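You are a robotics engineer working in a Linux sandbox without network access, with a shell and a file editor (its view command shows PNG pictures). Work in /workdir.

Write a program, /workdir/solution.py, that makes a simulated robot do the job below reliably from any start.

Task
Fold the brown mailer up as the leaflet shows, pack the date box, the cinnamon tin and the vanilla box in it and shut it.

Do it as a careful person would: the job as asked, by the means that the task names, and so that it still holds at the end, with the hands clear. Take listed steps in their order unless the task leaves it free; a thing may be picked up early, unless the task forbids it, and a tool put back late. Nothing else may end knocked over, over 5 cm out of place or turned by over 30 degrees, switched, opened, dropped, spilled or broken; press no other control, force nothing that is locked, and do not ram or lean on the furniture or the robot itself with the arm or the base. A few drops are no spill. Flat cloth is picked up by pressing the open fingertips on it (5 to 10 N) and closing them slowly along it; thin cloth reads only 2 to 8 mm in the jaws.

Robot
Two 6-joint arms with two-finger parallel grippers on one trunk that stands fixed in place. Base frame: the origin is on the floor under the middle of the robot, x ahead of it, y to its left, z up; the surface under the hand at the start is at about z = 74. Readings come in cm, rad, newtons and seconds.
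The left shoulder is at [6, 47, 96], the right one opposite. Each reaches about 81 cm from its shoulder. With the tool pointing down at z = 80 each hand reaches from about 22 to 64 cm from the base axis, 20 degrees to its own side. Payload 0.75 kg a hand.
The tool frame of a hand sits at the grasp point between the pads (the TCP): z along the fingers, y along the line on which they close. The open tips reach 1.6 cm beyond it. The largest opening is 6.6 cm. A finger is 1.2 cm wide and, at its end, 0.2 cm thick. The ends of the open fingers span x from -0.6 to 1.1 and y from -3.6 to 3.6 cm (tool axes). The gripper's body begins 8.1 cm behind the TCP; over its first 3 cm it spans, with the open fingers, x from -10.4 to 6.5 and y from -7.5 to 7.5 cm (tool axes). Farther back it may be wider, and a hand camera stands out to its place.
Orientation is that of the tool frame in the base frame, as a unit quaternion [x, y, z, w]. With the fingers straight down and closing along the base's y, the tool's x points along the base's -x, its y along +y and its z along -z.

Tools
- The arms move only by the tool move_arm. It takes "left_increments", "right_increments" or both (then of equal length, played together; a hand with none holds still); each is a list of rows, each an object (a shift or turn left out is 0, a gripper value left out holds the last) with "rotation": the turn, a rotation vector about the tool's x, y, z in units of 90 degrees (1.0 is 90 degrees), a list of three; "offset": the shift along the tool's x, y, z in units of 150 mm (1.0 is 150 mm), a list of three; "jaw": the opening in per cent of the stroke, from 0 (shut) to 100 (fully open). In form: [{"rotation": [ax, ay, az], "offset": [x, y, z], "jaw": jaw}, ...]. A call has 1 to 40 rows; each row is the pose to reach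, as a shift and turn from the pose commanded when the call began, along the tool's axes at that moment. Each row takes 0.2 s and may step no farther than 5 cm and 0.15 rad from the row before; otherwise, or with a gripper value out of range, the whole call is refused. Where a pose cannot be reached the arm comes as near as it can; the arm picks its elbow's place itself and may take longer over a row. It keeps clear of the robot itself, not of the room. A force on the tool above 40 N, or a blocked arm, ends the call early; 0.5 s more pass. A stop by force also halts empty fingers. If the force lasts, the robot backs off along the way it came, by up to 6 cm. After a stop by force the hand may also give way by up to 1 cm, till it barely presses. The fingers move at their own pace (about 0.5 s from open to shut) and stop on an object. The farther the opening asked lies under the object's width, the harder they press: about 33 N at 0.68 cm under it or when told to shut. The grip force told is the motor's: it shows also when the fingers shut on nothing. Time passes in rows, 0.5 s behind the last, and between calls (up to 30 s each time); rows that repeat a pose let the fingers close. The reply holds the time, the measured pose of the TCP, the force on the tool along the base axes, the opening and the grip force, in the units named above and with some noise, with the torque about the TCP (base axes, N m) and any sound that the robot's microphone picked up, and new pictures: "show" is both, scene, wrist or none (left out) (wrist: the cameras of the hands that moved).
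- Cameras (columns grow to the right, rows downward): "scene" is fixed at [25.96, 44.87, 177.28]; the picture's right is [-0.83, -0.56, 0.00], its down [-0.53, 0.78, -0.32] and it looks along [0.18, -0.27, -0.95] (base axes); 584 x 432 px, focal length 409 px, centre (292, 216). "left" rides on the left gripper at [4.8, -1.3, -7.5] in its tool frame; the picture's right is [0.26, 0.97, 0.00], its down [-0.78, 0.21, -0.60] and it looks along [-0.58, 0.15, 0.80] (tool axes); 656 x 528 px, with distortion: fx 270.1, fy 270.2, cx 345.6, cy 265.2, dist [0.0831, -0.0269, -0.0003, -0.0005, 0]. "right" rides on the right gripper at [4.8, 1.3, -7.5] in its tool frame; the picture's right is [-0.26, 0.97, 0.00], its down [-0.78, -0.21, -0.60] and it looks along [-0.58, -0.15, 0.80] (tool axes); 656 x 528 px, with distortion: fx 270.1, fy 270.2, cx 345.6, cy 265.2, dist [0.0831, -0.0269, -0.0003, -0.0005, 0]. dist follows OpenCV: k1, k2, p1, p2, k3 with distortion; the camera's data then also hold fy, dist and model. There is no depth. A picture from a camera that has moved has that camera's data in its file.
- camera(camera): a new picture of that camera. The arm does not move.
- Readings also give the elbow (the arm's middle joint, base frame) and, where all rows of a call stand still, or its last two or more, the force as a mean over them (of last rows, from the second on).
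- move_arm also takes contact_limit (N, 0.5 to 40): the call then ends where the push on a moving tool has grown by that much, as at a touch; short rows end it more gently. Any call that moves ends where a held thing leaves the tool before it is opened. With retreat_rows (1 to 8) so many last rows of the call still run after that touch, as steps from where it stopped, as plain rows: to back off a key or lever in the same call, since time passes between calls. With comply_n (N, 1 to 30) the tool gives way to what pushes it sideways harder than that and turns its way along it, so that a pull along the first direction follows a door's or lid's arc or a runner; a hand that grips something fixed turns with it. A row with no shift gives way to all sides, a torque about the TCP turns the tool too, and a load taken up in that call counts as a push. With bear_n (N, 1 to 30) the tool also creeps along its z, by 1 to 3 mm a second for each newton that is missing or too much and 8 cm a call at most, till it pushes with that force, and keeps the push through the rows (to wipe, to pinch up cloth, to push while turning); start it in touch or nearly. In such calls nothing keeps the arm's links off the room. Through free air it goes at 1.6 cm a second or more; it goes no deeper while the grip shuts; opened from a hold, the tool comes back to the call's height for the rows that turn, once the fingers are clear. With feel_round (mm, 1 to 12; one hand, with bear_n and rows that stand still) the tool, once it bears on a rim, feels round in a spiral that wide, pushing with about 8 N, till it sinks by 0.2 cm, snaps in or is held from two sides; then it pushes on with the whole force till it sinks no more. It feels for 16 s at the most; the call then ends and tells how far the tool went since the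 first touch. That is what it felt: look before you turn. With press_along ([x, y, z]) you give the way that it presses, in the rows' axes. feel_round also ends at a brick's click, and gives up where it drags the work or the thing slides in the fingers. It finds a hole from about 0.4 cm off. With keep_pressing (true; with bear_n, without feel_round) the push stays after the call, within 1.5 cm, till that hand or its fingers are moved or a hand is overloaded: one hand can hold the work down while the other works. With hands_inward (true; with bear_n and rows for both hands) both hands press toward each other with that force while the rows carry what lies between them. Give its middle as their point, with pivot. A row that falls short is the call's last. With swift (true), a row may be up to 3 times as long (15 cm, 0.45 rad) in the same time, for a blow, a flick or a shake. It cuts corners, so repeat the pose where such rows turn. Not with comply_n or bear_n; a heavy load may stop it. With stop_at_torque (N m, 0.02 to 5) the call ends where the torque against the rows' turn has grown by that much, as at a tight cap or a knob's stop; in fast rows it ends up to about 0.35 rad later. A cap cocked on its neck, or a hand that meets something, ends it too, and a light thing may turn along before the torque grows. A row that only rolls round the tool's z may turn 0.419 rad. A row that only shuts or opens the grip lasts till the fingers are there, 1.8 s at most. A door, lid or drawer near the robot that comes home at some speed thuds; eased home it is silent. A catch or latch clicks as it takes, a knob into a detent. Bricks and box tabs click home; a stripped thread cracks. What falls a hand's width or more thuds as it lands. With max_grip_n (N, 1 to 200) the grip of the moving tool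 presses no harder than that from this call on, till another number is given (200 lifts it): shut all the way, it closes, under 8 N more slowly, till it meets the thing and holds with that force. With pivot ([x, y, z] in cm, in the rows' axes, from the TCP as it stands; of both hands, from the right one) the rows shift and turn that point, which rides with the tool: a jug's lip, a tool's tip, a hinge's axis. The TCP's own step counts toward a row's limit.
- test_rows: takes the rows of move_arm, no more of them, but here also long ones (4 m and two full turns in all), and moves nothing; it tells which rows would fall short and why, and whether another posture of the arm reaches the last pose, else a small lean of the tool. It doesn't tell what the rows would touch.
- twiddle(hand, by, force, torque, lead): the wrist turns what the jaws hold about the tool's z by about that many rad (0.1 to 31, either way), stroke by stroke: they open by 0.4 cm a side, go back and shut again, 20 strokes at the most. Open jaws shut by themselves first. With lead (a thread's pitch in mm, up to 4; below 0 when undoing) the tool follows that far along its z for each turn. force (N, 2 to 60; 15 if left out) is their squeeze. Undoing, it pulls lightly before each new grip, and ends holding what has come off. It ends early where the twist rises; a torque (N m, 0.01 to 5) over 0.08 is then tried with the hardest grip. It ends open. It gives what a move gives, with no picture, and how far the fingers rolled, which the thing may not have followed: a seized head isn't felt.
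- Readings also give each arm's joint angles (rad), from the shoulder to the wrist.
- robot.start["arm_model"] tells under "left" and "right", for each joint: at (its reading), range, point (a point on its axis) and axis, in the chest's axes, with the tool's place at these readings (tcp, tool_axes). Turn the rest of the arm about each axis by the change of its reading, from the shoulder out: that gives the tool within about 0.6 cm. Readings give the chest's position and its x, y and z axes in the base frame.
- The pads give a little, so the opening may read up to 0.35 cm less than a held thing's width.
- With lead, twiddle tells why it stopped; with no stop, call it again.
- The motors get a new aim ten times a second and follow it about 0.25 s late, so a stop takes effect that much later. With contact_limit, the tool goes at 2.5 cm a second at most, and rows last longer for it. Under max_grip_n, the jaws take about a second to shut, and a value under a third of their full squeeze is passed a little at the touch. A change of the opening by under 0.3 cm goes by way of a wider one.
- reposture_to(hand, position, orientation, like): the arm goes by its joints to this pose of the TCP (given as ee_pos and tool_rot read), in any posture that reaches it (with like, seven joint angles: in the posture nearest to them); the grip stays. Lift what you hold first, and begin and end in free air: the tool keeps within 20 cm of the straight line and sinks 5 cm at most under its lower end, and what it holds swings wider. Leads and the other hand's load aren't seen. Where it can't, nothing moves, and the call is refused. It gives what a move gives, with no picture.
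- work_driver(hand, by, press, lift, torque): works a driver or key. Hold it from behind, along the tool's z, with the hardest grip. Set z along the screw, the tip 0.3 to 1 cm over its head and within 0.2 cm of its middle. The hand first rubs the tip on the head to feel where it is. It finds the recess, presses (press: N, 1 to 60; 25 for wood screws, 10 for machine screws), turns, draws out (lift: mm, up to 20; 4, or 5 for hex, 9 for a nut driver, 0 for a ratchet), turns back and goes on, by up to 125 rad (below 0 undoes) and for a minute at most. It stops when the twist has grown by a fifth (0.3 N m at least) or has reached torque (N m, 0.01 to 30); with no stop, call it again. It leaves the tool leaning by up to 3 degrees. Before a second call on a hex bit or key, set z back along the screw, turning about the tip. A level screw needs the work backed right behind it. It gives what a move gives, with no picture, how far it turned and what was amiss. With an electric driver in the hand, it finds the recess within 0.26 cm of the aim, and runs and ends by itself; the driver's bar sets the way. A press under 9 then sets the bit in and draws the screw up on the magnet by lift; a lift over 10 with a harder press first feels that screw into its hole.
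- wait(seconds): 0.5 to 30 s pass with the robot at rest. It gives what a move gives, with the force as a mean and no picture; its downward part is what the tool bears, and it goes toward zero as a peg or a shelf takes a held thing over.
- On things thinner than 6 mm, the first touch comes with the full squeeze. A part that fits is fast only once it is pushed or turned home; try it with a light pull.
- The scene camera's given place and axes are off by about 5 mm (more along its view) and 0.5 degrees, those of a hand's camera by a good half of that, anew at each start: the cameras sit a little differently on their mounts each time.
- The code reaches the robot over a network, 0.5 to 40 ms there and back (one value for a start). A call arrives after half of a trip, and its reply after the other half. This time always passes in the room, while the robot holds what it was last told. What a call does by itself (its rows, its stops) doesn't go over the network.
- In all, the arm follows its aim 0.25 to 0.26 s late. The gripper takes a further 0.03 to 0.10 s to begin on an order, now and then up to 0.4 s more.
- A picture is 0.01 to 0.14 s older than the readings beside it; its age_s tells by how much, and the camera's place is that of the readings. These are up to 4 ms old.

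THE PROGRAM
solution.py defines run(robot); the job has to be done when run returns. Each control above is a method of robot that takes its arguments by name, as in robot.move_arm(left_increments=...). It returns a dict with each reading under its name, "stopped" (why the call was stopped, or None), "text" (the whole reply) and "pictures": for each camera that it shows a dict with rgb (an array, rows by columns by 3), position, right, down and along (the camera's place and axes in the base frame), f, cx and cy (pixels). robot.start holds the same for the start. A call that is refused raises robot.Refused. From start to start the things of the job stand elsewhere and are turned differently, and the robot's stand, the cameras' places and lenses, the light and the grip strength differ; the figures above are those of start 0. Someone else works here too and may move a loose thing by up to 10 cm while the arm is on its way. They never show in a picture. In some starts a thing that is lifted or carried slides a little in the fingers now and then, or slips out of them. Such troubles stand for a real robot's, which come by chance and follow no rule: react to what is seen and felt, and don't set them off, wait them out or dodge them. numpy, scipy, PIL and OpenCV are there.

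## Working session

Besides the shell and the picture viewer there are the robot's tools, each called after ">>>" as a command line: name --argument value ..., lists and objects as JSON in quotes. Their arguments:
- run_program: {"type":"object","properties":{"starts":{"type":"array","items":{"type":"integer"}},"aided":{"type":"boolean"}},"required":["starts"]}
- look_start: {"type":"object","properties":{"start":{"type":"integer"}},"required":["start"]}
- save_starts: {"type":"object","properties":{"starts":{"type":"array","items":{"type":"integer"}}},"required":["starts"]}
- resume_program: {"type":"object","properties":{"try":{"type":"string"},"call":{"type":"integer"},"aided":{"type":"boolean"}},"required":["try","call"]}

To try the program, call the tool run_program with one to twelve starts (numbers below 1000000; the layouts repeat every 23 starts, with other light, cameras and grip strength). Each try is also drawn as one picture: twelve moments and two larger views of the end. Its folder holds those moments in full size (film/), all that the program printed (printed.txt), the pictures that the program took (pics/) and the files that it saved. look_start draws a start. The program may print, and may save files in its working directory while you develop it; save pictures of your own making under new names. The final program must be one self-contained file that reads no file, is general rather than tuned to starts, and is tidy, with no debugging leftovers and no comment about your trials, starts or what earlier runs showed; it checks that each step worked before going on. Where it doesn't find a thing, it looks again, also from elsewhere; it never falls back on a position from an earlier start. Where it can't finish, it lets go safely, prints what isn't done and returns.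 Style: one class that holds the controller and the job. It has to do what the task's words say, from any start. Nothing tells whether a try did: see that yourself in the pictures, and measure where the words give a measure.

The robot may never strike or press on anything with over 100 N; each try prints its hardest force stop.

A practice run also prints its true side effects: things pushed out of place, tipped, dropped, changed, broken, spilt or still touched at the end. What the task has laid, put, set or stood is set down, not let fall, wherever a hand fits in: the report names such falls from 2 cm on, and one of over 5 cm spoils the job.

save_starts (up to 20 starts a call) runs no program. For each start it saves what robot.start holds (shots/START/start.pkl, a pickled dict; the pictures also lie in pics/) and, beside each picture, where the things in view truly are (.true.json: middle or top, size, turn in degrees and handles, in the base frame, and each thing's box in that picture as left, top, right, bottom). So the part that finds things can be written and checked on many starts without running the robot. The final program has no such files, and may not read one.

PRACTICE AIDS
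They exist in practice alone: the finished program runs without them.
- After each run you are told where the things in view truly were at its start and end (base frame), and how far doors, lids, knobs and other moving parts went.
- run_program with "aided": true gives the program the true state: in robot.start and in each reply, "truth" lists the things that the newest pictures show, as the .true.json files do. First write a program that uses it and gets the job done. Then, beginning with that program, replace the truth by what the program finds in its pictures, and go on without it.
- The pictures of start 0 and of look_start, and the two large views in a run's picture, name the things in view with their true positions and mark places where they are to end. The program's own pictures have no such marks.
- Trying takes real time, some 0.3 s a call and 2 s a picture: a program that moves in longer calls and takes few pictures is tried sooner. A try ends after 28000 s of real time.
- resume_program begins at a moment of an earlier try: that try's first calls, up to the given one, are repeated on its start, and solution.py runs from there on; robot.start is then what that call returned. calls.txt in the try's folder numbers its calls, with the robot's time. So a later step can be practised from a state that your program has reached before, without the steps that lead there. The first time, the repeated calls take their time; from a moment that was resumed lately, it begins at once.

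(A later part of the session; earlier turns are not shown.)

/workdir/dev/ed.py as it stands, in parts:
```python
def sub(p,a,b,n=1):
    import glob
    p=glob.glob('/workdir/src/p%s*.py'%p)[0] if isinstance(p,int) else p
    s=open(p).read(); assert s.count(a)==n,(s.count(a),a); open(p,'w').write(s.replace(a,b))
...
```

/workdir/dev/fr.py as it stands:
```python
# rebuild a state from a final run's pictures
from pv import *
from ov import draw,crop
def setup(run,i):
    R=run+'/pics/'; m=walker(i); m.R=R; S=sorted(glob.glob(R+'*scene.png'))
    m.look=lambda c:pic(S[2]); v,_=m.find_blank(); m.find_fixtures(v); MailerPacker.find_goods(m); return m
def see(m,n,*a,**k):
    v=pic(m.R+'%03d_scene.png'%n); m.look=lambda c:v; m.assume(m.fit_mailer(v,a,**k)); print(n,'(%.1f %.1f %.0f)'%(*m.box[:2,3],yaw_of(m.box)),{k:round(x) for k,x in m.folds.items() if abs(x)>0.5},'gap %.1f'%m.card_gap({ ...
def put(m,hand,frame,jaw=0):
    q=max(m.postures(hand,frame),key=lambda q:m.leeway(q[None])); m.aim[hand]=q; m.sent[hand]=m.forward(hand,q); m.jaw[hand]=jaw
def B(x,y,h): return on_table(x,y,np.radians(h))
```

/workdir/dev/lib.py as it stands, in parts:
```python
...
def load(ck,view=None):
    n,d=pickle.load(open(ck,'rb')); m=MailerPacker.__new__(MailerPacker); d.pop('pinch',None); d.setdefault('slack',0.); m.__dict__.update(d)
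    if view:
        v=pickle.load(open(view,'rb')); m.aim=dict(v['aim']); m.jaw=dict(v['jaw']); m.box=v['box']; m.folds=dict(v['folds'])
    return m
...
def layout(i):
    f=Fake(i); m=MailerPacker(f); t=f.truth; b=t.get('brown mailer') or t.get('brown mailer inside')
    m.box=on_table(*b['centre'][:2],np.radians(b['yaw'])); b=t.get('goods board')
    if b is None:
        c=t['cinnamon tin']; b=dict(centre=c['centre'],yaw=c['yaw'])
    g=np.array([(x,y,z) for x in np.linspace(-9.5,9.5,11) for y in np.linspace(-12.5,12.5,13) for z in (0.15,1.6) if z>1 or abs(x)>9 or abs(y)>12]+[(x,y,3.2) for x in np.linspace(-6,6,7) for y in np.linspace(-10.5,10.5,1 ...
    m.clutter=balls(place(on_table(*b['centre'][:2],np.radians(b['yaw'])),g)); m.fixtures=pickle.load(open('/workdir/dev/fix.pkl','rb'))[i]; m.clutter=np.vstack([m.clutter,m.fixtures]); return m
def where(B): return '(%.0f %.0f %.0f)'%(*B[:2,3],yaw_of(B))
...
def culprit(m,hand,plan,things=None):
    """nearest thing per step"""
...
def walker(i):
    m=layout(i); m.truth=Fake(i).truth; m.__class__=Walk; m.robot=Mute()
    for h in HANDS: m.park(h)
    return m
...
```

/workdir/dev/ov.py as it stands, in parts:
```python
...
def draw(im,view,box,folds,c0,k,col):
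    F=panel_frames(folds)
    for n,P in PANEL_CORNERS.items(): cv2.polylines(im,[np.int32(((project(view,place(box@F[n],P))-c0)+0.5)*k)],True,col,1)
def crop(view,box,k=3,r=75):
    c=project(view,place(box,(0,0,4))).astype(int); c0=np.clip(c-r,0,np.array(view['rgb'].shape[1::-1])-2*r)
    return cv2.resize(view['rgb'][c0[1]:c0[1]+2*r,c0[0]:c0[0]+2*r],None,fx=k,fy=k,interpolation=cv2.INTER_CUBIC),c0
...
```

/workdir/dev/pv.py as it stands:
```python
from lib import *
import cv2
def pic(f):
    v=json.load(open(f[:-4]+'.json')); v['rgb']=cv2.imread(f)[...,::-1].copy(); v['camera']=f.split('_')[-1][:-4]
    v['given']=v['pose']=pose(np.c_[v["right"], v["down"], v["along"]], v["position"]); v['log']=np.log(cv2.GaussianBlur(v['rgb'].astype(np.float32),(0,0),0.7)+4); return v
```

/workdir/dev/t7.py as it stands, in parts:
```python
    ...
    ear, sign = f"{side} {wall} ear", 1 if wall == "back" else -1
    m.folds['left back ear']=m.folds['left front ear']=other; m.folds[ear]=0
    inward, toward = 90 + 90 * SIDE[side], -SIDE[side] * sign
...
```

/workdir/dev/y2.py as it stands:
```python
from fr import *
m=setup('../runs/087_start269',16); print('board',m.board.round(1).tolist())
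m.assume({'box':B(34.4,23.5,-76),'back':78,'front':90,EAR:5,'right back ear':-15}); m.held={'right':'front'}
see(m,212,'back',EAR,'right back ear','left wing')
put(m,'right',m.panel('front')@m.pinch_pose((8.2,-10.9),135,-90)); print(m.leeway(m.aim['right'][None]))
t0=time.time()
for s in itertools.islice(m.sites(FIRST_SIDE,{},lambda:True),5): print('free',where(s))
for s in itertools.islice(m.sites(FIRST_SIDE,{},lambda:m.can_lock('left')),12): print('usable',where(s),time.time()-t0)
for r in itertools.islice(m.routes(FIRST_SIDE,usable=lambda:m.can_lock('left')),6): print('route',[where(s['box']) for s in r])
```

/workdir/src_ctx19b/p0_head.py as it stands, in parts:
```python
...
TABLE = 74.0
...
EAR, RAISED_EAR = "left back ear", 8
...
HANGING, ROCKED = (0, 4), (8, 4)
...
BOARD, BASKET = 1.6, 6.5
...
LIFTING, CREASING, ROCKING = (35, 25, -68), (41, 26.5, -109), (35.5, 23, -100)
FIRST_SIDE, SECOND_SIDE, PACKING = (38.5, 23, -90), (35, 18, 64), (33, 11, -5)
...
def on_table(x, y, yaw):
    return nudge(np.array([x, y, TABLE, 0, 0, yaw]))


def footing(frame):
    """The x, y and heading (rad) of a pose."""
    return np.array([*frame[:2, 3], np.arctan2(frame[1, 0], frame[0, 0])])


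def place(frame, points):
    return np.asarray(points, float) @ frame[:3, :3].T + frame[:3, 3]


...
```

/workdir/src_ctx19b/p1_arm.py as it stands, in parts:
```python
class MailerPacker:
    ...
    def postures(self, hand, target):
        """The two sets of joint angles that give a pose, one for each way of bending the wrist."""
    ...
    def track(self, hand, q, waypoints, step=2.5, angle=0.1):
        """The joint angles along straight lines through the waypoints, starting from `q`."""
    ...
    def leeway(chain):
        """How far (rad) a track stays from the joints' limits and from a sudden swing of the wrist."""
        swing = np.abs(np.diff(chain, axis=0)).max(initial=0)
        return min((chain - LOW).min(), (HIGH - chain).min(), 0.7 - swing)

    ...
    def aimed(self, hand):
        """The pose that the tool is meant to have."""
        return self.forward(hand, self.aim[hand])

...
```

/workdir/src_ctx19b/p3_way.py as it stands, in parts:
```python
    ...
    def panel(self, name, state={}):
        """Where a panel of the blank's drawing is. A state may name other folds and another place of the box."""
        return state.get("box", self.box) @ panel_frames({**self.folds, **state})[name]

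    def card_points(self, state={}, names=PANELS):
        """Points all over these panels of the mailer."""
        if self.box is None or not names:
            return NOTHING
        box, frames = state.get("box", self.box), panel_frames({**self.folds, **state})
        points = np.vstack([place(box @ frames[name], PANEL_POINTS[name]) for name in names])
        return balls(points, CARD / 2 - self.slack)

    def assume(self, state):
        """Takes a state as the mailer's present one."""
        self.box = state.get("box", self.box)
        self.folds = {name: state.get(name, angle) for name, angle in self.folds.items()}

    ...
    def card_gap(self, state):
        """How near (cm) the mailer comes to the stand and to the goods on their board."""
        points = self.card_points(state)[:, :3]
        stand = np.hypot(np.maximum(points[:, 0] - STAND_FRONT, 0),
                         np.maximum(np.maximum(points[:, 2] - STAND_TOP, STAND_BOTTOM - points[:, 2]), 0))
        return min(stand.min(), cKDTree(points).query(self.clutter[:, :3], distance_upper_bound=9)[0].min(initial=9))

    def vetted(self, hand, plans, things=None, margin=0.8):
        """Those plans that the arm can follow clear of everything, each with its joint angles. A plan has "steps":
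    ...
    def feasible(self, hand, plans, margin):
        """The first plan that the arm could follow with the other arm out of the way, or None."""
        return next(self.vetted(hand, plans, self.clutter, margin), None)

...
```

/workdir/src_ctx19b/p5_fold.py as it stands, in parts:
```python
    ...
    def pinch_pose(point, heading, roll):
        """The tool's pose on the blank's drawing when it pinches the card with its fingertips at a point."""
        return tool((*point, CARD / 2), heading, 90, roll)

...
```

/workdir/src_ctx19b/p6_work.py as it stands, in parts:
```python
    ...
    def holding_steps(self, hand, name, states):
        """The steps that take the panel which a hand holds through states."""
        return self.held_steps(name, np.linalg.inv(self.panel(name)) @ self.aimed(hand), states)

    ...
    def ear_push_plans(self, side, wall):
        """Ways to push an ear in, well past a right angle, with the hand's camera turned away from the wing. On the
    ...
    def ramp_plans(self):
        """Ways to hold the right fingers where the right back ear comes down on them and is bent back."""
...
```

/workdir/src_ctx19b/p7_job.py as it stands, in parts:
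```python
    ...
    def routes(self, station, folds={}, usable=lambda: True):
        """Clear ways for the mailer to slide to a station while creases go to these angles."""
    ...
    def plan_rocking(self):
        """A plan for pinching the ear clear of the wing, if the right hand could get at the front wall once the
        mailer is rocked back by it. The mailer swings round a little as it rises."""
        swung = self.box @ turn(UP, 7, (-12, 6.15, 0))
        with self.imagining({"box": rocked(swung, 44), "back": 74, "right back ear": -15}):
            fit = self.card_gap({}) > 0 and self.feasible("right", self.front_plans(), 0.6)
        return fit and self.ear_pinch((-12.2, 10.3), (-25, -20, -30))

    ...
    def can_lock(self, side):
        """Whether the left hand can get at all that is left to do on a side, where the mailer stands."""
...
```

```bash
cd /workdir/dev; cat >> y2.py <<'E'
print('--')
for roll in (90,-90):
  for hd in (135,125,145):
    put(m,'right',m.panel('front')@m.pinch_pose((8.2,-10.9),hd,roll)); print(roll,hd,m.aim['right'],m.leeway(m.aim['right'][None]), m.aimed('right')[:3,0])
    o=[]
    for r in itertools.islice(m.routes(FIRST_SIDE,usable=lambda:m.can_lock('left')),0,40,7):
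        st=m.holding_steps('right','front',r); ch=m.track('right',m.aim['right'],[s[0] for s in st],99,9)[1:]
        plan={"steps":st,"from":m.aim['right'],"avoid":[],"touch":['front',"floor","lid","flap"]}
        o.append('%s %.2f %s'%(where(r[-1]['box']),m.leeway(ch),bool(next(m.vetted('right',[plan],margin=0.3),None))))
    print(o)
E
OMP_NUM_THREADS=1 timeout 500 python3 y2.py | sed -n '/^--/,$p'; sed -n 1,205p ../src/p1_arm.py
```

```text
--
90 135 [1.08 0.91 1.21 0.94 0.54 1.79] 0.27629329466880226 [-0.1   0.7   0.71]
['(36 30 -96) 0.02 False', '(37 31 -96) -0.22 False', '(37 28 -96) 0.05 True', '(36 29 -96) -0.22 False', '(38 31 -90) -0.07 False', '(39 31 -96) -0.22 False']
90 125 [1.11 0.95 1.04 0.53 0.7  2.21] 0.24006321650528906 [-0.12  0.81  0.57]
['(36 30 -96) -0.18 False', '(37 31 -96) -0.18 False', '(37 28 -96) -0.18 False', '(36 29 -96) -0.18 False', '(38 31 -90) -0.18 False', '(39 31 -96) -0.18 False']
90 145 [1.06 0.92 1.32 1.47 0.53 1.27] 0.27158942524626617 [-0.08  0.57  0.82]
['(36 30 -96) 0.08 True', '(37 31 -96) -0.26 False', '(37 28 -96) 0.09 True', '(36 29 -96) -0.27 False', '(38 31 -90) 0.02 False', '(39 31 -96) -0.27 False']
-90 135 [ 1.09  0.92  1.18  0.91  0.55 -1.3 ] 0.27232778283451664 [ 0.1  -0.7  -0.71]
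['(36 30 -96) -0.01 False', '(37 31 -96) -0.21 False', '(37 28 -96) 0.03 False', '(36 29 -96) -0.21 False', '(38 31 -90) -0.13 False', '(39 31 -96) -0.21 False']
-90 125 [ 1.12  0.96  1.    0.51  0.72 -0.9 ] 0.2259726927543294 [ 0.12 -0.81 -0.57]
['(36 30 -96) -0.17 False', '(37 31 -96) -0.17 False', '(37 28 -96) -0.17 False', '(36 29 -96) -0.17 False', '(38 31 -90) -0.17 False', '(39 31 -96) -0.17 False']
-90 145 [ 1.06  0.91  1.3   1.43  0.53 -1.83] 0.2756268499593407 [ 0.08 -0.57 -0.82]
['(36 30 -96) 0.07 True', '(37 31 -96) -0.25 False', '(37 28 -96) 0.08 True', '(36 29 -96) -0.26 False', '(38 31 -90) 0.01 False', '(39 31 -96) -0.26 False']
class MailerPacker:
    """The controller of the two arms, and the job."""

    def __init__(self, robot):
        self.robot = robot
        self.reply = robot.start
        self.shoulder = {hand: np.array([6.0, -47.0 * SIDE[hand], 96.0]) for hand in HANDS}
        # Calibration: what the joints' readings and the cameras' given poses and colours are off by.
        self.zero = {hand: np.zeros(6) for hand in HANDS}
        self.mount = {camera: np.zeros(6) for camera in HANDS + ("scene",)}
        self.cast = {camera: np.zeros(3, np.float32) for camera in self.mount}
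        # Control: the joint angles aimed at, the pose last commanded, the joints' last way, the push and the opening.
        self.aim = {hand: self.joints(hand) for hand in HANDS}
        self.sent = {hand: self.forward(hand, self.aim[hand]) for hand in HANDS}
        self.way = {hand: np.zeros(6) for hand in HANDS}
        self.push = {hand: np.zeros(3) for hand in HANDS}
        self.jaw = {hand: STROKE for hand in HANDS}
        # The mailer: its colours, its pose, its creases' angles, and the slack (cm) in clearances and checks.
        self.tints = self.box = None
        self.folds = {name: 0.0 for name in PANELS}
        self.slack = 0.0
        # The other things: the board's corners, the goods' poses, and balls that the arms keep off.
        self.board = None
        self.goods = {}
        self.fixtures = self.clutter = NOTHING
        # Progress: creases that have been bent, panels and good in the hands, stations reached, and what is finished.
        self.worked = {EAR}
        self.held = {}
        self.load = None
        self.stands = {}
        self.locked = []
        self.packed = []

    # ------------------------------------------------------------------------------------- kinematics

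    def joints(self, hand):
        """The joint angles as they truly are."""
        return np.delete(self.reply[f"{hand}_joint angles"], 2) + self.zero[hand]

    def links(self, hand, q):
        """The tool's pose, and a point on each joint's axis with that axis."""
        sign, shoulder = SIDE[hand], self.shoulder[hand]
        base = about_z(sign * q[0])
        forearm = base @ about_y(q[1] + q[2])
        fork = forearm @ about_z(sign * q[3])
        flange = fork @ about_y(q[4]) @ about_z(sign * q[5])
        elbow = shoulder + base @ about_y(q[1]) @ UPPER_ARM
        wrist = elbow + FOREARM * forearm[:, 2]
        points = np.array([shoulder, shoulder, elbow, wrist, wrist, wrist])
        axes = np.array([sign * UP, base[:, 1], base[:, 1], sign * forearm[:, 2], fork[:, 1], sign * flange[:, 2]])
        return pose(flange, wrist + HAND_LENGTH * flange[:, 2]), points, axes

    def forward(self, hand, q):
        return self.links(hand, q)[0]

    def postures(self, hand, target):
        """The two sets of joint angles that give a pose, one for each way of bending the wrist."""
        sign, upper = SIDE[hand], np.linalg.norm(UPPER_ARM)
        crank = np.arctan2(UPPER_ARM[0], UPPER_ARM[2])
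        x, y, z = wrist = target[:3, 3] - HAND_LENGTH * target[:3, 2] - self.shoulder[hand]
        bend = np.arccos(np.clip((wrist @ wrist - upper ** 2 - FOREARM ** 2) / (2 * upper * FOREARM), -1, 1))
        lean = np.arctan2(np.hypot(x, y), z) - np.arctan2(FOREARM * np.sin(bend), upper + FOREARM * np.cos(bend))
        swing = np.arctan2(y, x)
        rest = (about_z(swing) @ about_y(lean + bend)).T @ target[:3, :3]
        return [np.array([sign * swing, lean - crank, bend + crank, sign * np.arctan2(k * rest[1, 2], k * rest[0, 2]),
                          k * np.arccos(np.clip(rest[2, 2], -1, 1)),
                          sign * np.arctan2(k * rest[2, 1], -k * rest[2, 0])]) for k in (1, -1)]

    def track(self, hand, q, waypoints, step=2.5, angle=0.1):
        """The joint angles along straight lines through the waypoints, starting from `q`."""
        chain, last = [q], self.forward(hand, q)
        for waypoint in waypoints:
            for target in between(last, waypoint, step, angle):
                changes = [(option - chain[-1] + np.pi) % (2 * np.pi) - np.pi for option in self.postures(hand, target)]
                chain.append(chain[-1] + min(changes, key=lambda change: np.abs(change).sum()))
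            last = waypoint
        return np.array(chain)

    @staticmethod
    def leeway(chain):
        """How far (rad) a track stays from the joints' limits and from a sudden swing of the wrist."""
        swing = np.abs(np.diff(chain, axis=0)).max(initial=0)
        return min((chain - LOW).min(), (HIGH - chain).min(), 0.7 - swing)

    def here(self, hand):
        """The tool's true pose."""
        return self.forward(hand, self.joints(hand))

    def reading(self, hand):
        """The tool's pose as the robot has it."""
        return self.forward(hand, self.joints(hand) - self.zero[hand])

    def aimed(self, hand):
        """The pose that the tool is meant to have."""
        return self.forward(hand, self.aim[hand])

    # ----------------------------------------------------------------------------------------- motion

    def order(self, hand, q, push):
        """The pose to command so that the soft joints come to `q` and the tool pushes with `push` (N)."""
        frame, points, axes = self.links(hand, q)
        torques = np.cross(axes, place(frame, TIP) - points) @ push / 100
        levers = np.cross(axes, place(frame, (0, 0, -12)) - points) @ -UP
        lag = SAG_PER_LEVER * levers - (FRICTION + FRICTION_PER_LEVER * np.abs(levers)) * self.way[hand]
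        return self.forward(hand, q - self.zero[hand] - lag + torques / STIFFNESS)

    def steer(self, hand, q, moving=True):
        """Notes the way that each joint has been moving, which its friction works against."""
        self.way[hand] = np.clip(self.way[hand] + moving * (q - self.aim[hand]) / 0.002, -1, 1)
        self.aim[hand] = q

    def leg(self, hand, last, waypoint, force, jaw, step):
        """The poses and openings to command on a straight way; the push and the opening change evenly."""
        chain, orders = self.track(hand, self.aim[hand], [waypoint], step), [last]
        for q, part in zip(chain[1:], np.linspace(self.push[hand], force, len(chain))[1:]):
            self.steer(hand, q)
            orders += between(orders[-1], self.order(hand, q, part), max(1.5 * step, 1.5), 0.14)
        openings = np.linspace(self.jaw[hand], jaw, len(orders))
        self.push[hand], self.jaw[hand] = np.array(force, float), float(jaw)
        return list(zip(orders, openings))[1:]

    def drive(self, ways, step=2.5, hold=0):
        """Takes one hand, or both in step, through waypoints, each with a push and an opening. Rows are `step` long,
        and the last one is repeated `hold` times."""
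        for hand, way in ways.items():
            chain = self.track(hand, self.aim[hand], [goal[0] for goal in way], step)
            require((chain > LOW - 0.05).all() and (chain < HIGH + 0.04).all(), f"the {hand} hand cannot reach")
        orders = {hand: [(self.sent[hand], self.jaw[hand])] for hand in ways}
        for stage in zip(*ways.values()):
            legs = {hand: self.leg(hand, orders[hand][-1][0], *goal, step) for hand, goal in zip(ways, stage)}
            count = max(map(len, legs.values()))
            for hand, leg in legs.items():
                orders[hand] += [leg[k * len(leg) // count] for k in range(count)]
        self.play({hand: rows[1:] + rows[-1:] * hold for hand, rows in orders.items()})

    def move(self, hand, *waypoints, push=(0, 0, 0), jaw=None, **options):
        """Takes a hand through waypoints; without any, it only changes its push or its opening."""
        jaw = self.jaw[hand] if jaw is None else jaw
        self.drive({hand: [(frame, push, jaw) for frame in waypoints or [self.aimed(hand)]]}, **options)

    def play(self, orders):
        """Sends poses and openings as rows. A stop because card has left fingers that only push it does not count."""
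        while any(orders.values()):
            rows = {hand: self.rows(self.sent[hand], part[:40]) for hand, part in orders.items()}
            count = min(map(len, rows.values()))
            increments = {f"{hand}_increments": part[:count] for hand, part in rows.items()}
            self.reply = self.robot.move_arm(**increments)
            stop = self.reply["stopped"] or ""
            slip = re.match(r"stopped in row (\d+) \((\w+) hand\): the held thing left", stop)
            if slip and slip[2] not in self.held and not self.load:
                orders = self.rest_of(orders, int(slip[1]) - 1)
            elif stop or "out of reach" in self.reply["text"]:
                self.resume(HANDS if stop else orders)
                require(not stop, stop)
                return
            else:
                self.sent.update({hand: part[count - 1][0] for hand, part in orders.items()})
                orders = {hand: part[count:] for hand, part in orders.items()}

    def rest_of(self, orders, done):
        """The orders that take both hands from where a stop has left them back to their commands, and then on."""
        count, rest = max(map(len, orders.values())), {}
        for hand in HANDS:
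            (frame, opening), *later = orders.get(hand, [(self.sent[hand], self.jaw[hand])] * count)[done:]
            self.sent[hand] = self.reading(hand)
            back = between(self.sent[hand], frame) + [frame] * 4
            rest[hand] = [(goal, opening) for goal in back[:4]] + later
        return rest

    @staticmethod
    def rows(start, orders):
        """The rows of one call, which ends before its turn comes near half a circle."""
        rows = []
        for frame, opening in orders:
            row = np.linalg.inv(start) @ frame
            spin = Rotation.from_matrix(row[:3, :3]).as_rotvec() / (np.pi / 2)
            rows.append({"offset": (row[:3, 3] / 15).tolist(), "rotation": spin.tolist(),
                         "jaw": float(np.clip(100 * opening / STROKE, 0, 100))})
            if np.linalg.norm(spin) > 1.6:
                break
        return rows

    def resume(self, hands):
        """After a stop the robot takes the poses that it reads as its commands."""
        for hand in hands:
            self.aim[hand], self.sent[hand], self.push[hand] = self.joints(hand), self.reading(hand), np.zeros(3)

    def swing(self, hand, goal):
        """Goes to these joint angles by turning all joints evenly."""
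        for q in np.linspace(self.aim[hand], goal, int(np.abs(goal - self.aim[hand]).max() / 1.0) + 2)[1:]:
            before = self.aim[hand], self.way[hand]
            self.steer(hand, q)
            target = self.order(hand, q, np.zeros(3))
            try:
                self.reply = self.robot.reposture_to(
                    hand=hand, position=target[:3, 3].tolist(), like=np.insert(q, 2, 0).tolist(),
                    orientation=Rotation.from_matrix(target[:3, :3]).as_quat().tolist())
            except self.robot.Refused:
                self.aim[hand], self.way[hand] = before
                raise
            self.sent[hand] = target
            if self.reply["stopped"]:
                self.resume(HANDS)
                raise RuntimeError(f"the {hand} arm was stopped on its way")
```

```bash
cd /workdir/dev; cat > y3.py <<'E'
from fr import *
m=setup('../runs/087_start260',7); print('board',m.board.round(1).tolist())
ims=[]
def show(v,n):
    a,c0=crop(v,m.box,2,85); b=a.copy(); draw(b,v,m.box,m.folds,c0,2,(255,255,0)); cv2.putText(b,str(n),(5,20),0,0.6,(255,255,255),2); ims.append(b)
m.assume({'box':B(41,26.5,-109),'back':90,EAR:0}); m.held={'left':EAR}
show(see(m,124,'back',tilts=HANGING),124)
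m.assume({'back':90,'box':on_table(*footing(m.box))}); why(m,'right',m.ramp_plans(),m.clutter,4)
m.assume({'box':B(35,24,-100),'back':85,EAR:-14,'right back ear':-40}); m.held={}
show(see(m,233,'back',EAR,'right back ear','left wing'),233)
m.assume({'back':78,'front':90,EAR:5,'right back ear':-15}); m.held={'right':'front'}
show(see(m,258,'back',EAR,'right back ear'),258); see(m,260)
m.box=B(36.5,26,-96); show(see(m,263),263)
m.folds[EAR]=90; show(see(m,273,'back',EAR,'left wing'),273)
m.folds['left front ear']=90; show(see(m,286,'back','left front ear','left wing'),286)
show(see(m,290,'back','left front ear','left wing','front',EAR,'right back ear'),290); m.folds['front']=90
show(see(m,292),292)
print(m.can_lock('left') and 1)
cv2.imwrite('v.png',np.vstack([np.hstack(ims[i:i+4]) for i in (0,4)])[...,::-1])
E
OMP_NUM_THREADS=1 timeout 500 python3 y3.py; sed -n '228,258p' ../runs/087_start260/calls.txt | tr '\n' ';'
```

```text
board [[29.100000381469727, -22.0], [48.0, -26.100000381469727], [53.400001525878906, -1.5], [34.5, 2.700000047683716]]
124 (38.0 29.7 -117) {'back': 93} gap 4.7
z [ 0.39  0.77 -0.5 ] lee 0.13 clear [ 1.7 -1.3 -1.3 -1.3 -1.3 -1.3 -1.3 -1.3 -1.3 -1.3 -1.3 -1.3 -1.3]
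z [ 0.39  0.77 -0.5 ] lee 0.07 clear [ 1.7 -1.3 -1.3 -1.3 -1.3 -1.3 -1.3 -1.3 -1.3 -1.3 -1.3 -1.3 -1.3]
z [ 0.39  0.77 -0.5 ] lee 0.10 clear [2.  1.1 0.9 1.1 1.1 1.1 1.1 1.1 1.1 1.1 1.1 1.1 1.1]
z [ 0.39  0.77 -0.5 ] lee 0.17 clear [2.  1.1 0.9 1.1 1.1 1.1 1.1 1.1 1.1 1.1 1.1 1.1 1.1]
233 (33.3 24.4 -102) {'back': 98, 'left back ear': -11, 'right back ear': -23} gap 0.3
258 (33.3 24.4 -102) {'front': 90, 'back': 70, 'left back ear': 7, 'right back ear': -12} gap 0.2
260 (33.3 24.3 -102) {'front': 90, 'back': 73, 'left back ear': 7, 'right back ear': -12} gap 0.1
263 (37.8 28.3 -107) {'front': 90, 'back': 74, 'left back ear': 7, 'right back ear': -12} gap 0.1
273 (37.8 28.3 -106) {'front': 90, 'back': 78, 'left back ear': 90, 'left wing': 1, 'right back ear': -12} gap 0.3
286 (38.7 27.8 -109) {'front': 90, 'back': 79, 'left front ear': 15, 'left back ear': 90, 'left wing': 1, 'right back ear': -12} gap 0.2
290 (38.8 27.9 -109) {'front': 100, 'back': 80, 'left front ear': 12, 'left back ear': 91, 'left wing': 1, 'right back ear': -17} gap 0.2
292 (38.8 27.9 -109) {'front': 90, 'back': 80, 'left front ear': 12, 'left back ear': 91, 'left wing': 1, 'right back ear': -17} gap 0.2
1
228 318.6 s reposture_to;229 319.9 s reposture_to;230 323.1 s move_arm;231 323.1 s camera;232 324.9 s move_arm;233 324.9 s camera;234 332.9 s move_arm;235 334.3 s move_arm;236 334.3 s camera;237 335.5 s move_arm;238 336.9 s reposture_to;239 338.3 s reposture_to;240 343.7 s move_arm;241 356.2 s wait;242 358.3 s move_arm;243 359.9 s move_arm;244 361.6 s reposture_to;245 361.6 s camera;246 363.2 s move_arm;247 364.5 s reposture_to;248 365.8 s reposture_to;249 367.0 s reposture_to;250 372.4 s move_arm;251 384.9 s wait;252 386.8 s move_arm;253 388.3 s move_arm;254 389.7 s reposture_to;255 391.0 s reposture_to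;256 392.3 s reposture_to;257 392.3 s camera;258 394.0 s move_arm;
```

View /workdir/dev/v.png

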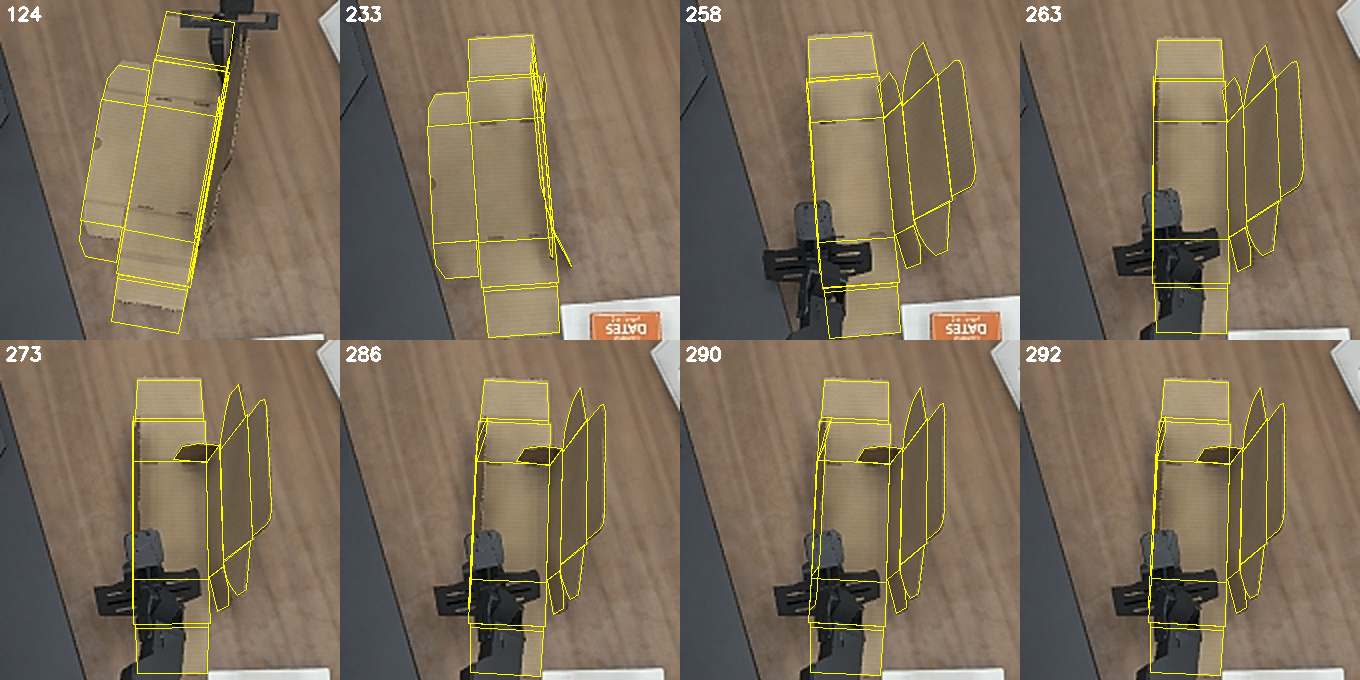

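View /workdir/runs/087_start260/film/08_385s.png

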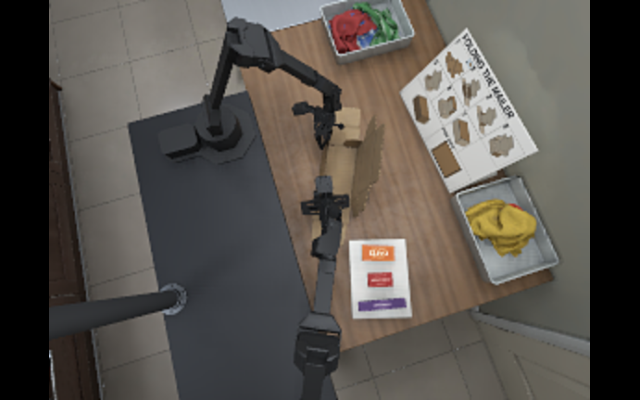

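```bash
cd /workdir/dev; cat ed.py; cat w.py; python3 - <<'E'
from ed import *
sub(3,'''        """How near (cm) the mailer comes to the stand and to the goods on their board."""
        points = self.card_points(state)[:, :3]
''','''        """How near (cm) the mailer comes to the stand and to the goods on their board; below 0 if it is in that."""
        points, sides = self.card_points(state)[:, :3], ConvexHull(self.board).equations
''')
sub(3,'''        return min(stand.min(), cKDTree(points).query(self.clutter[:, :3], distance_upper_bound=9)[0].min(initial=9))
''','''        depth = np.maximum((points[:, :2] @ sides[:, :2].T + sides[:, 2]).max(1), points[:, 2] - TABLE - 3 * BOARD)
        if depth[points[:, 2] < TABLE + BOARD].min(initial=0) < 0:
            return depth.min()
        return min(stand.min(), cKDTree(points).query(self.clutter[:, :3], distance_upper_bound=9)[0].min(initial=9))
''')
s=open('lib.py').read()
s=s.replace("m.fixtures=pickle.load(open('/workdir/dev/fix.pkl'","m.board=np.float32(place(on_table(*b['centre'][:2],np.radians(b['yaw'])),[(9.6,12.6,0),(-9.6,12.6,0),(-9.6,-12.6,0),(9.6,-12.6,0)])[:,:2]); m.fixtures=pickle.load(open('/workdir/dev/fix.pkl'")
open('lib.py','w').write(s)
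E
cat > y4.py <<'E'
from fr import *
if len(sys.argv)==1:
  for i in range(23):
    m=layout(i); o=[]
    for st,f in ((CREASING,{'back':90}),(ROCKING,{'back':85}),(FIRST_SIDE,{'back':80,'front':90})): o.append('%.1f'%m.card_gap(dict(f,box=B(*st))))
    print(i,m.board[m.board[:,1].argsort()[-2:]].round(0).tolist(),o)
else:
  m=walker(int(sys.argv[1]))
  for h in (-88,-94,-100,-106,-112,-118):
    print('heading',h)
    for x in (31.5,33.5,35.5,37.5,39.5):
      o=''
      for y in (21,23,25,27,29,31):
        m.assume({'box':B(x,y,h),'back':85,EAR:-14,'right back ear':-25,'front':0}); g=m.card_gap({}); r=c=w=' '
        if g>0.5:
          r='R' if m.plan_rocking() else '-'
          m.assume({'front':90,'back':78,EAR:5}); c='L' if m.can_lock('left') else '-'
          w='%d'%np.clip(20*max(m.leeway(q[None]) for q in m.postures('right',m.panel('front')@m.pinch_pose((8.2,-10.9),135,-90))),0,9)
        o+=' %5.1f%s%s%s'%(g,r,c,w)
      print('  x',x,o,flush=True)
E
export OMP_NUM_THREADS=1; python3 y4.py; (timeout 400 python3 y4.py 7 > a.txt & timeout 400 python3 y4.py 16 > b.txt; wait); paste a.txt b.txt
```

```text
def sub(p,a,b,n=1):
    import glob
    p=glob.glob('/workdir/src/p%s*.py'%p)[0] if isinstance(p,int) else p
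    s=open(p).read(); assert s.count(a)==n,(s.count(a),a); open(p,'w').write(s.replace(a,b))
def rep(p,a,b,new):
    """replace from marker a up to marker b (None = end)"""
    import glob
    p=glob.glob('/workdir/src/p%s*.py'%p)[0] if isinstance(p,int) else p
    s=open(p).read(); i=s.index(a); j=s.index(b,i+1) if b else len(s); open(p,'w').write(s[:i]+new+s[j:])
from lib import *
from multiprocessing import Pool
def f(i): walk(i,int(sys.argv[2]) if len(sys.argv)>2 else 99)
if __name__=='__main__':
    with Pool(2) as p: p.map(f,eval(sys.argv[1]),1)
0 [[26.0, -3.0], [44.0, 3.0]] ['-0.1', '-3.1', '-4.0']
1 [[63.0, -16.0], [46.0, -7.0]] ['7.1', '3.9', '5.4']
2 [[36.0, -18.0], [61.0, -14.0]] ['7.1', '3.9', '9.0']
3 [[35.0, -13.0], [54.0, -13.0]] ['4.7', '3.9', '8.6']
4 [[32.0, -26.0], [54.0, -13.0]] ['1.3', '3.9', '9.0']
5 [[65.0, -3.0], [39.0, -1.0]] ['2.1', '2.5', '-1.6']
6 [[26.0, -8.0], [51.0, -6.0]] ['7.1', '3.9', '3.9']
7 [[53.0, -3.0], [34.0, 1.0]] ['0.4', '-3.0', '-3.1']
8 [[65.0, -29.0], [44.0, -14.0]] ['4.7', '3.9', '9.0']
9 [[26.0, -1.0], [45.0, -1.0]] ['1.8', '-2.3', '-1.7']
10 [[57.0, -19.0], [36.0, -5.0]] ['6.3', '2.4', '2.9']
11 [[59.0, -15.0], [37.0, -4.0]] ['4.7', '0.9', '1.5']
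12 [[55.0, -12.0], [32.0, -4.0]] ['6.4', '1.8', '1.9']
13 [[53.0, -31.0], [29.0, -25.0]] ['5.4', '3.9', '9.0']
14 [[55.0, -13.0], [36.0, -11.0]] ['7.1', '3.9', '8.3']
15 [[25.0, -5.0], [45.0, -5.0]] ['5.4', '1.7', '2.2']
16 [[56.0, -10.0], [42.0, 2.0]] ['1.7', '0.7', '-3.4']
17 [[31.0, -14.0], [50.0, -8.0]] ['7.1', '3.9', '7.5']
18 [[38.0, -8.0], [57.0, -8.0]] ['7.1', '3.9', '5.6']
19 [[55.0, -3.0], [36.0, -2.0]] ['2.5', '-1.1', '-0.8']
20 [[26.0, -6.0], [45.0, -5.0]] ['5.9', '2.4', '2.7']
21 [[53.0, -10.0], [36.0, -1.0]] ['2.1', '-1.6', '-1.1']
22 [[67.0, -22.0], [55.0, -7.0]] ['7.1', '3.9', '9.0']
heading -88	heading -88
  x 31.5   -4.6     -3.0     -1.4      0.4      2.4--3   3.0--1	  x 31.5   -1.7     -0.4      1.0--5   2.5--4   3.0--3   3.0--1
  x 33.5   -4.5     -2.9     -1.4      0.3      2.3R-2   3.6--0	  x 33.5   -3.2     -1.9     -0.6      1.0R-4   2.2R-2   3.6--0
  x 35.5   -4.6     -3.0     -1.3      0.4      2.3R-1   4.2--0	  x 35.5   -4.6     -3.2     -1.8     -0.3      1.5R-1   3.5--0
  x 37.5   -4.6     -3.1     -1.5      0.5RL2   2.2-L0   4.2-L0	  x 37.5   -4.6     -3.3     -1.9     -0.5      1.4-L0   3.4-L0
  x 39.5   -4.6     -3.3     -1.6      0.3      2.1-L0   4.1-L0	  x 39.5   -4.5     -3.2     -1.8     -0.5      1.3-L0   3.3-L0
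heading -94	heading -94
  x 31.5   -2.1     -1.7     -1.2      0.4      2.1R-3   2.9R-1	  x 31.5   -0.1      1.4--7   2.7--6   2.9R-4   2.9R-3   2.9R-1
  x 33.5   -4.1     -3.4     -1.7      0.5R-4   2.2R-2   3.4R-0	  x 33.5   -1.6     -0.3      1.6--5   2.6--4   3.4R-2   3.4R-0
  x 35.5   -4.6     -3.3     -1.6      0.4      2.3R-1   4.3R-0	  x 35.5   -3.1     -1.7     -0.4      1.1R-3   2.5R-1   3.8R-0
  x 37.5   -4.6     -3.2     -1.4      0.4      2.4-L1   4.4-L0	  x 37.5   -4.6     -3.2     -1.9     -0.6      1.0-L1   2.9-L0
  x 39.5   -4.6     -2.9     -1.3      0.6-L2   2.6-L0   4.6-L0	  x 39.5   -4.6     -3.4     -2.0     -0.5      1.1-L0   3.1-L0
heading -100	heading -100
  x 31.5    0.6--8   1.1--7   1.5--5   1.9--4   2.6R-3   2.9--1	  x 31.5    2.1--8   2.9--7   2.9R-5   2.9R-4   2.9R-3   2.9--1
  x 33.5   -1.5     -1.0     -0.6     -0.1      1.7R-2   3.0RL0	  x 33.5    0.4      1.7-L6   3.0-L5   3.0R-4   3.0R-2   3.0RL0
  x 35.5   -3.4     -3.0     -1.9      0.2      2.1RL1   3.9-L0	  x 35.5   -1.2      0.7-L6   1.6-L5   2.9-L3   3.9RL1   3.9-L0
  x 37.5   -4.6     -3.4     -1.6      0.5RL3   2.4RL1   4.3-L0	  x 37.5   -2.7     -1.4     -0.0      1.7-L3   2.8RL1   4.1-L0
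  x 39.5   -4.6     -3.1     -1.2      0.8RL2   2.7RL0   4.7-L0	  x 39.5   -4.2     -2.9     -1.5     -0.2      1.3RL0   2.9-L0
heading -106	heading -106
  x 31.5    2.3-L7   2.9-L6   2.9--5   2.9--4   2.9-L2   2.9-L0	  x 31.5    2.9-L7   2.9-L6   2.9--5   2.9--4   2.9-L2   2.9-L0
  x 33.5    0.7-L7   1.3-L6   1.9-L5   2.5-L3   2.9RL2   2.9-L0	  x 33.5    2.5-L7   2.9-L6   2.9RL5   2.9RL3   2.9RL2   2.9-L0
  x 35.5   -1.2     -0.6     -0.1      0.8-L3   1.9RL1   3.3RL0	  x 35.5    0.9-L7   2.4-L6   3.3-L4   3.3RL3   3.3RL1   3.3RL0
  x 37.5   -2.9     -2.4     -1.8     -0.1      2.1RL0   3.9RL0	  x 37.5   -0.7      0.9-L5   2.1-L4   3.5-L2   4.6RL0   4.6RL0
  x 39.5   -4.6     -3.5     -1.6      0.6RL2   2.5-L0   4.4-L0	  x 39.5   -2.2     -0.8      1.0-L3   2.1-L2   3.3-L0   4.7-L0
heading -112	heading -112
  x 31.5    2.5-L7   2.9-L6   2.9-L5   2.9-L3   2.9-L1   2.9-L0	  x 31.5    2.9-L7   2.9-L6   2.9-L5   2.9-L3   2.9-L1   2.9-L0
  x 33.5    2.3-L7   2.9-L6   2.9-L4   2.9RL3   2.9-L1   2.9-L0	  x 33.5    2.9-L7   2.9RL6   2.9RL4   2.9RL3   2.9-L1   2.9-L0
  x 35.5    0.8-L6   1.5-L5   2.4-L4   3.0-L2   3.0-L0   3.0-L0	  x 35.5    3.0-L6   3.0-L5   3.0RL4   3.0RL2   3.0-L0   3.0-L0
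  x 37.5   -1.0     -0.2      0.6-L3   1.4-L2   2.5-L0   3.9-L0	  x 37.5    1.7--6   3.2--5   3.9-L3   3.9-L2   3.9-L0   3.9-L0
  x 39.5   -2.6     -1.8     -1.1      0.5--1   2.1--0   4.1--0	  x 39.5    0.5--6   1.5--4   2.9--3   4.3--1   5.5--0   5.5--0
heading -118	heading -118
  x 31.5    2.9-L6   2.9-L5   2.9-L4   2.9-L2   2.9-L0   2.9-L0	  x 31.5    2.9-L6   2.9-L5   2.9-L4   2.9-L2   2.9-L0   2.9-L0
  x 33.5    2.3-L6   2.9-L5   2.9-L3   2.9-L2   2.9-L0   2.9-L0	  x 33.5    2.9-L6   2.9-L5   2.9-L3   2.9-L2   2.9-L0   2.9-L0
  x 35.5    2.3--6   2.9--4   2.9-L3   2.9-L1   2.9-L0   2.9-L0	  x 35.5    2.9--6   2.9--4   2.9-L3   2.9-L1   2.9-L0   2.9-L0
  x 37.5    1.0--5   1.9--4   2.9--3   3.5--1   3.5--0   3.5--0	  x 37.5    3.5--5   3.5--4   3.5--3   3.5--1   3.5--0   3.5--0
  x 39.5   -0.8      0.2      1.2--2   2.2--0   3.4--0   4.9--0	  x 39.5    2.0--5   3.6--4   4.9--2   4.9--0   4.9--0   4.9--0
```

```bash
cd /workdir/dev; cat > y5.py <<'E'
from fr import *
m=walker(7)
for b in ((38.5,23,-90),(38.5,28,-96),(37.8,28.3,-107),(37.8,27,-104),(33.5,25,-108),(33.5,24,-112),(35.5,27,-102)):
    m.assume({'box':B(*b),'back':78,EAR:90,'right back ear':-12,'front':90}); print(b)
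    for name,plans in (('front',m.ear_push_plans('left','front')),):
      for k,p in enumerate(plans):
        p=m.feasible('left',[p],-0.4)
        if p: print('  ',name,k,'lee %.2f'%m.leeway(p['chain']),'q4',p['chain'][:,4],'q3',p['chain'][[0,-1],3]); print('    ',culprit(m,'left',p,m.clutter)); break
E
python3 y5.py; cd ..; grep -h "left front ear" -B1 runs/08[345]*/log.txt | cut -c1-200 | grep -i "ask\|observe" | head -5; ls -d runs/08[0-5]*; grep -v "^==\|touch_down\| begin " runs/084_start122/log.txt runs/083_start122/log.txt -h | cut -c1-190 | head -40
```

```text
(38.5, 23, -90)
   front 1 lee 0.51 q4 [0.92 0.76 0.78 0.81 0.83 0.85 0.85 0.85 0.85 0.84 0.83] q3 [0.76 0.88]
     lee 0.51 none 5.8 | none 2.1 | Louter 3.2 | Louter 3.3 | Louter 3.2 | front 2.9 | Lback ear 2.5 | Lback ear 1.8 | Lback ear 1.6 | Lback ear 1.8 | front 1.6
(38.5, 28, -96)
   front 0 lee 0.54 q4 [0.97 0.81 0.82 0.86 0.89 0.91 0.93 0.94 0.95 0.95 0.95] q3 [0.7  0.72]
     lee 0.54 none 6.0 | none 2.7 | Louter 3.3 | Louter 3.2 | Louter 3.2 | front 3.0 | Lback ear 2.4 | Lback ear 1.8 | Lback ear 1.7 | Lback ear 1.8 | front 1.6
(37.8, 28.3, -107)
   front 0 lee 0.55 q4 [1.09 0.94 0.95 0.99 1.02 1.04 1.05 1.06 1.06 1.06 1.06] q3 [0.59 0.6 ]
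     lee 0.55 Ltop 6.6 | Louter 3.3 | Louter 3.3 | Louter 3.2 | Louter 3.2 | front 3.0 | Lback ear 2.4 | Lback ear 1.8 | Lback ear 1.7 | Lback ear 1.8 | front 1.6
(37.8, 27, -104)
   front 0 lee 0.54 q4 [1.04 0.88 0.89 0.93 0.96 0.99 1.   1.01 1.02 1.02 1.02] q3 [0.64 0.65]
     lee 0.54 Ltop 6.6 | Louter 3.3 | Louter 3.3 | Louter 3.2 | Louter 3.2 | front 3.0 | Lback ear 2.4 | Lback ear 1.8 | Lback ear 1.7 | Lback ear 1.8 | front 1.6
(33.5, 25, -108)
   front 0 lee 0.53 q4 [1.02 0.86 0.86 0.9  0.93 0.95 0.96 0.97 0.97 0.97 0.97] q3 [0.63 0.68]
     lee 0.53 none 6.3 | none 2.8 | Louter 3.3 | Louter 3.2 | Louter 3.2 | front 3.0 | Lback ear 2.4 | Lback ear 1.8 | Lback ear 1.7 | Lback ear 1.8 | front 1.6
(33.5, 24, -112)
   front 0 lee 0.54 q4 [1.05 0.89 0.9  0.93 0.96 0.98 0.99 1.   1.01 1.01 1.01] q3 [0.61 0.65]
     lee 0.54 Ltop 6.6 | Louter 3.3 | Louter 3.3 | Louter 3.2 | Louter 3.2 | front 3.0 | Lback ear 2.4 | Lback ear 1.8 | Lback ear 1.7 | Lback ear 1.8 | front 1.6
(35.5, 27, -102)
   front 0 lee 0.53 q4 [1.01 0.84 0.85 0.88 0.91 0.93 0.95 0.95 0.96 0.96 0.96] q3 [0.65 0.7 ]
     lee 0.53 none 5.9 | none 2.3 | Louter 3.3 | Louter 3.2 | Louter 3.2 | front 3.0 | Lback ear 2.4 | Lback ear 1.8 | Lback ear 1.7 | Lback ear 1.8 | front 1.6
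runs/080_start83
runs/081_start83
runs/082_start88
runs/083_start115
runs/083_start116
runs/083_start118
runs/083_start119
runs/083_start120
runs/083_start121
runs/083_start122
runs/083_start123
runs/083_start125
runs/083_start126
runs/083_start128
runs/083_start134
runs/084_start119
runs/085_start119
   [59] _reached (27.6 32.4 -92) moved [0. 0. 0.] [0. 0. 0.] 
   [70] scoop_ear (27.7 32.6 -92) moved [-0.1  0.1  0. ] [0. 0. 0.] 
   [90] ploughed 23 l tip [-13.7  11.4   5.7] err [-0.2 -0.  -0.1] F [ 0.2 -1.2 -1.9] w 6.61
   [91] scoop_ear (27.7 32.6 -92) moved [0. 0. 0.] [0. 0. 0.]   ERR [ 0.   0.1 -0.1] [0. 0. 0.] Lbackear 16 not 23
   [105] crease_back (40.2 32.2 -116) moved [-2.3 -1.7  0.1] [ 0.  0. -7.] back=88  ERR [ 0.  -0.1  0. ] [-1.  0.  0.] Lbackear 7 not 0
   [116] creased 170 l tip [-10.5   1.7   2.8] err [-0.2  0.3  0.7] F [ 0.6 -1.2 32.6] w 0.36
   [122] crease_back (42.0 30.2 -103) moved [1.  2.6 0.2] [ 0. -1. 13.] back=93  ERR [ 0.   0.  -0.1] [0. 0. 0.] Lbackear -6 not 7
   [130] crease_back (33.9 22.3 -103) moved [0.5 0.6 0. ] [0. 0. 3.] back=93 Lbackear=-17 Lwing=1 Rbackear=-40
   [139] rock_back (33.7 22.2 -103) moved [ 0.2 -0.1  0. ] [0. 0. 0.] 
   [141] rock_back (36.7 21.8 -102) moved [-0.2  0.2  1. ] [ 0. -3. -1.] back=77
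   [154] raise_front (34.8 22.2 -100) moved [-0.2  0.1  0. ] [0. 0. 2.] back=75 Lbackear=5 Rbackear=-13  ERR [-0.1  0.  -0.2] [1. 0. 0.] Rfrontear -8 not 0 Router 8 not 0
   [156] hold_front (34.7 22.1 -100) moved [ 0.1 -0.1  0. ] [0. 0. 0.]   ERR [ 0.   0.  -0.1] [0. 0. 0.] Rfrontear -8 not 0 Rbackear -20 not -13 Router 8 not 0
   [159] hold_front (36.6 28.7 -98) moved [0.3 0.2 0. ] [ 0.  0. -2.]   ERR [ 0.   0.  -0.1] [0. 0. 0.] Rbackear -21 not -13
   [168] fold_ear (36.6 28.7 -98) moved [0. 0. 0.] [0. 0. 0.] back=78 Lbackear=88 Lwing=1  ERR [0.  0.1 0. ] [0. 0. 0.] Rbackear -21 not -13
   [182] fold_ear (36.7 28.7 -98) moved [0.  0.1 0. ] [0. 0. 0.] back=78 Lfrontear=99 Lwing=0  ERR [ 0.   0.  -0.1] [0. 0. 0.] Rbackear -21 not -13
   [184] raise_flap (36.5 28.6 -98) moved [ 0.1 -0.3  0.1] [1. 2. 0.] back=85  ERR [ 0.   0.1 -0.3] [2. 1. 0.] Rbackear -20 not -13
   [196] raise_flap (36.8 28.3 -98) moved [0.4 0.1 0. ] [0. 0. 0.] back=87 Louter=42  ERR [0.2 0.  0. ] [0. 0. 0.] Rbackear -21 not -13
   [206] heard: click, click
   [207] rolled: clicks 2 l tip [-10.3  -1.2   3.7] err [-0.2  0.3  0.1] F [-1.8  3.7  0.6] w 0.85
   [214] observe_side (36.8 28.5 -98) moved [-0.2  0.   0. ] [0. 0. 0.]   ERR [ 0.1  0.  -0.1] [0. 0. 0.] Lfrontear 90 not 99 Rbackear -21 not -13
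   [214] side scan [93, 81, 99] {'left inner wall': 99.7}
   [233] bring_to (35.4 18.0 64) moved [ 0.2 -0.4  0. ] [0. 0. 0.] front=86 back=85 Rfrontear=-0 Rbackear=-13  ERR [ 0.  -0.1  0. ] [-1.  0.  0.] Rbackear -21 not -13
   [241] hold_front (35.6 18.0 65) moved [ 0.1 -0.2  0. ] [0. 0. 1.] 
   [249] fold_ear (35.6 18.0 65) moved [0. 0. 0.] [0. 0. 0.] back=85 Rbackear=93 Rwing=3
   [258] fold_ear (35.6 17.8 65) moved [-0.2 -0.1  0. ] [0. 0. 0.] back=85 Rfrontear=93 Rwing=2
   [260] raise_flap (35.8 18.3 65) moved [0.5 0.  0. ] [ 3. -2. -1.]   ERR [ 0.3  0.1 -1. ] [-1. -1.  0.] 
   [271] raise_flap (35.2 17.9 65) moved [-0.2  0.5  0. ] [0. 0. 0.] back=86 Router=42
   [281] heard: click, click
   [282] rolled: clicks 2 l tip [10.1 -1.7  3.8] err [ 0.  -0.2  0.2] F [ 0.3 -3.   2.9] w 0.83
   [288] observe_side (35.3 17.8 65) moved [ 0.  -0.1  0. ] [0. 0. 0.]   ERR [-0.3 -0.2  0. ] [0. 0. 0.] 
   [288] side scan [90, 81, 99] {'right inner wall': 99.1, 'right wall top': 80.3}
   [290] hold_front (35.4 17.9 66) moved [ 0.1 -0.1  0. ] [0. 0. 1.]   ERR [-0.1 -0.4  0. ] [0. 0. 2.] 
   [291] fold_wing (35.4 17.8 66) moved [-0.1  0.   0. ] [ 0.  0. -1.] Rwing=-12  ERR [-0.2 -0.4  0. ] [0. 0. 1.] 
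   [303] fold_wing (35.2 17.9 65) moved [0.  0.2 0. ] [ 0.  0. -1.] Rwing=88
   [309] fold_wing (35.2 17.9 65) moved [0. 0. 0.] [0. 0. 0.]   ERR [-0.3 -0.2  0. ] [-1.  0.  0.] 
   [318] hold_front (35.3 17.9 65) moved [0.1 0.  0. ] [0. 0. 0.]   ERR [-0.2 -0.3  0. ] [0. 0. 0.] 
   [319] fold_wing (35.2 17.9 65) moved [0.  0.1 0. ] [0. 0. 0.] Lwing=-1
   [330] fold_wing (34.9 18.0 65) moved [-0.1  0.3  0. ] [ 0.  0. -1.] Lwing=85
   [332] hold_front (34.9 18.0 65) moved [0. 0. 0.] [0. 0. 0.] 
   [340] bring_to (33.3 10.8 -4) moved [ 0.3 -0.2  0. ] [0. 0. 1.] grep: runs/084_start122/log.txt: No such file or directory
```

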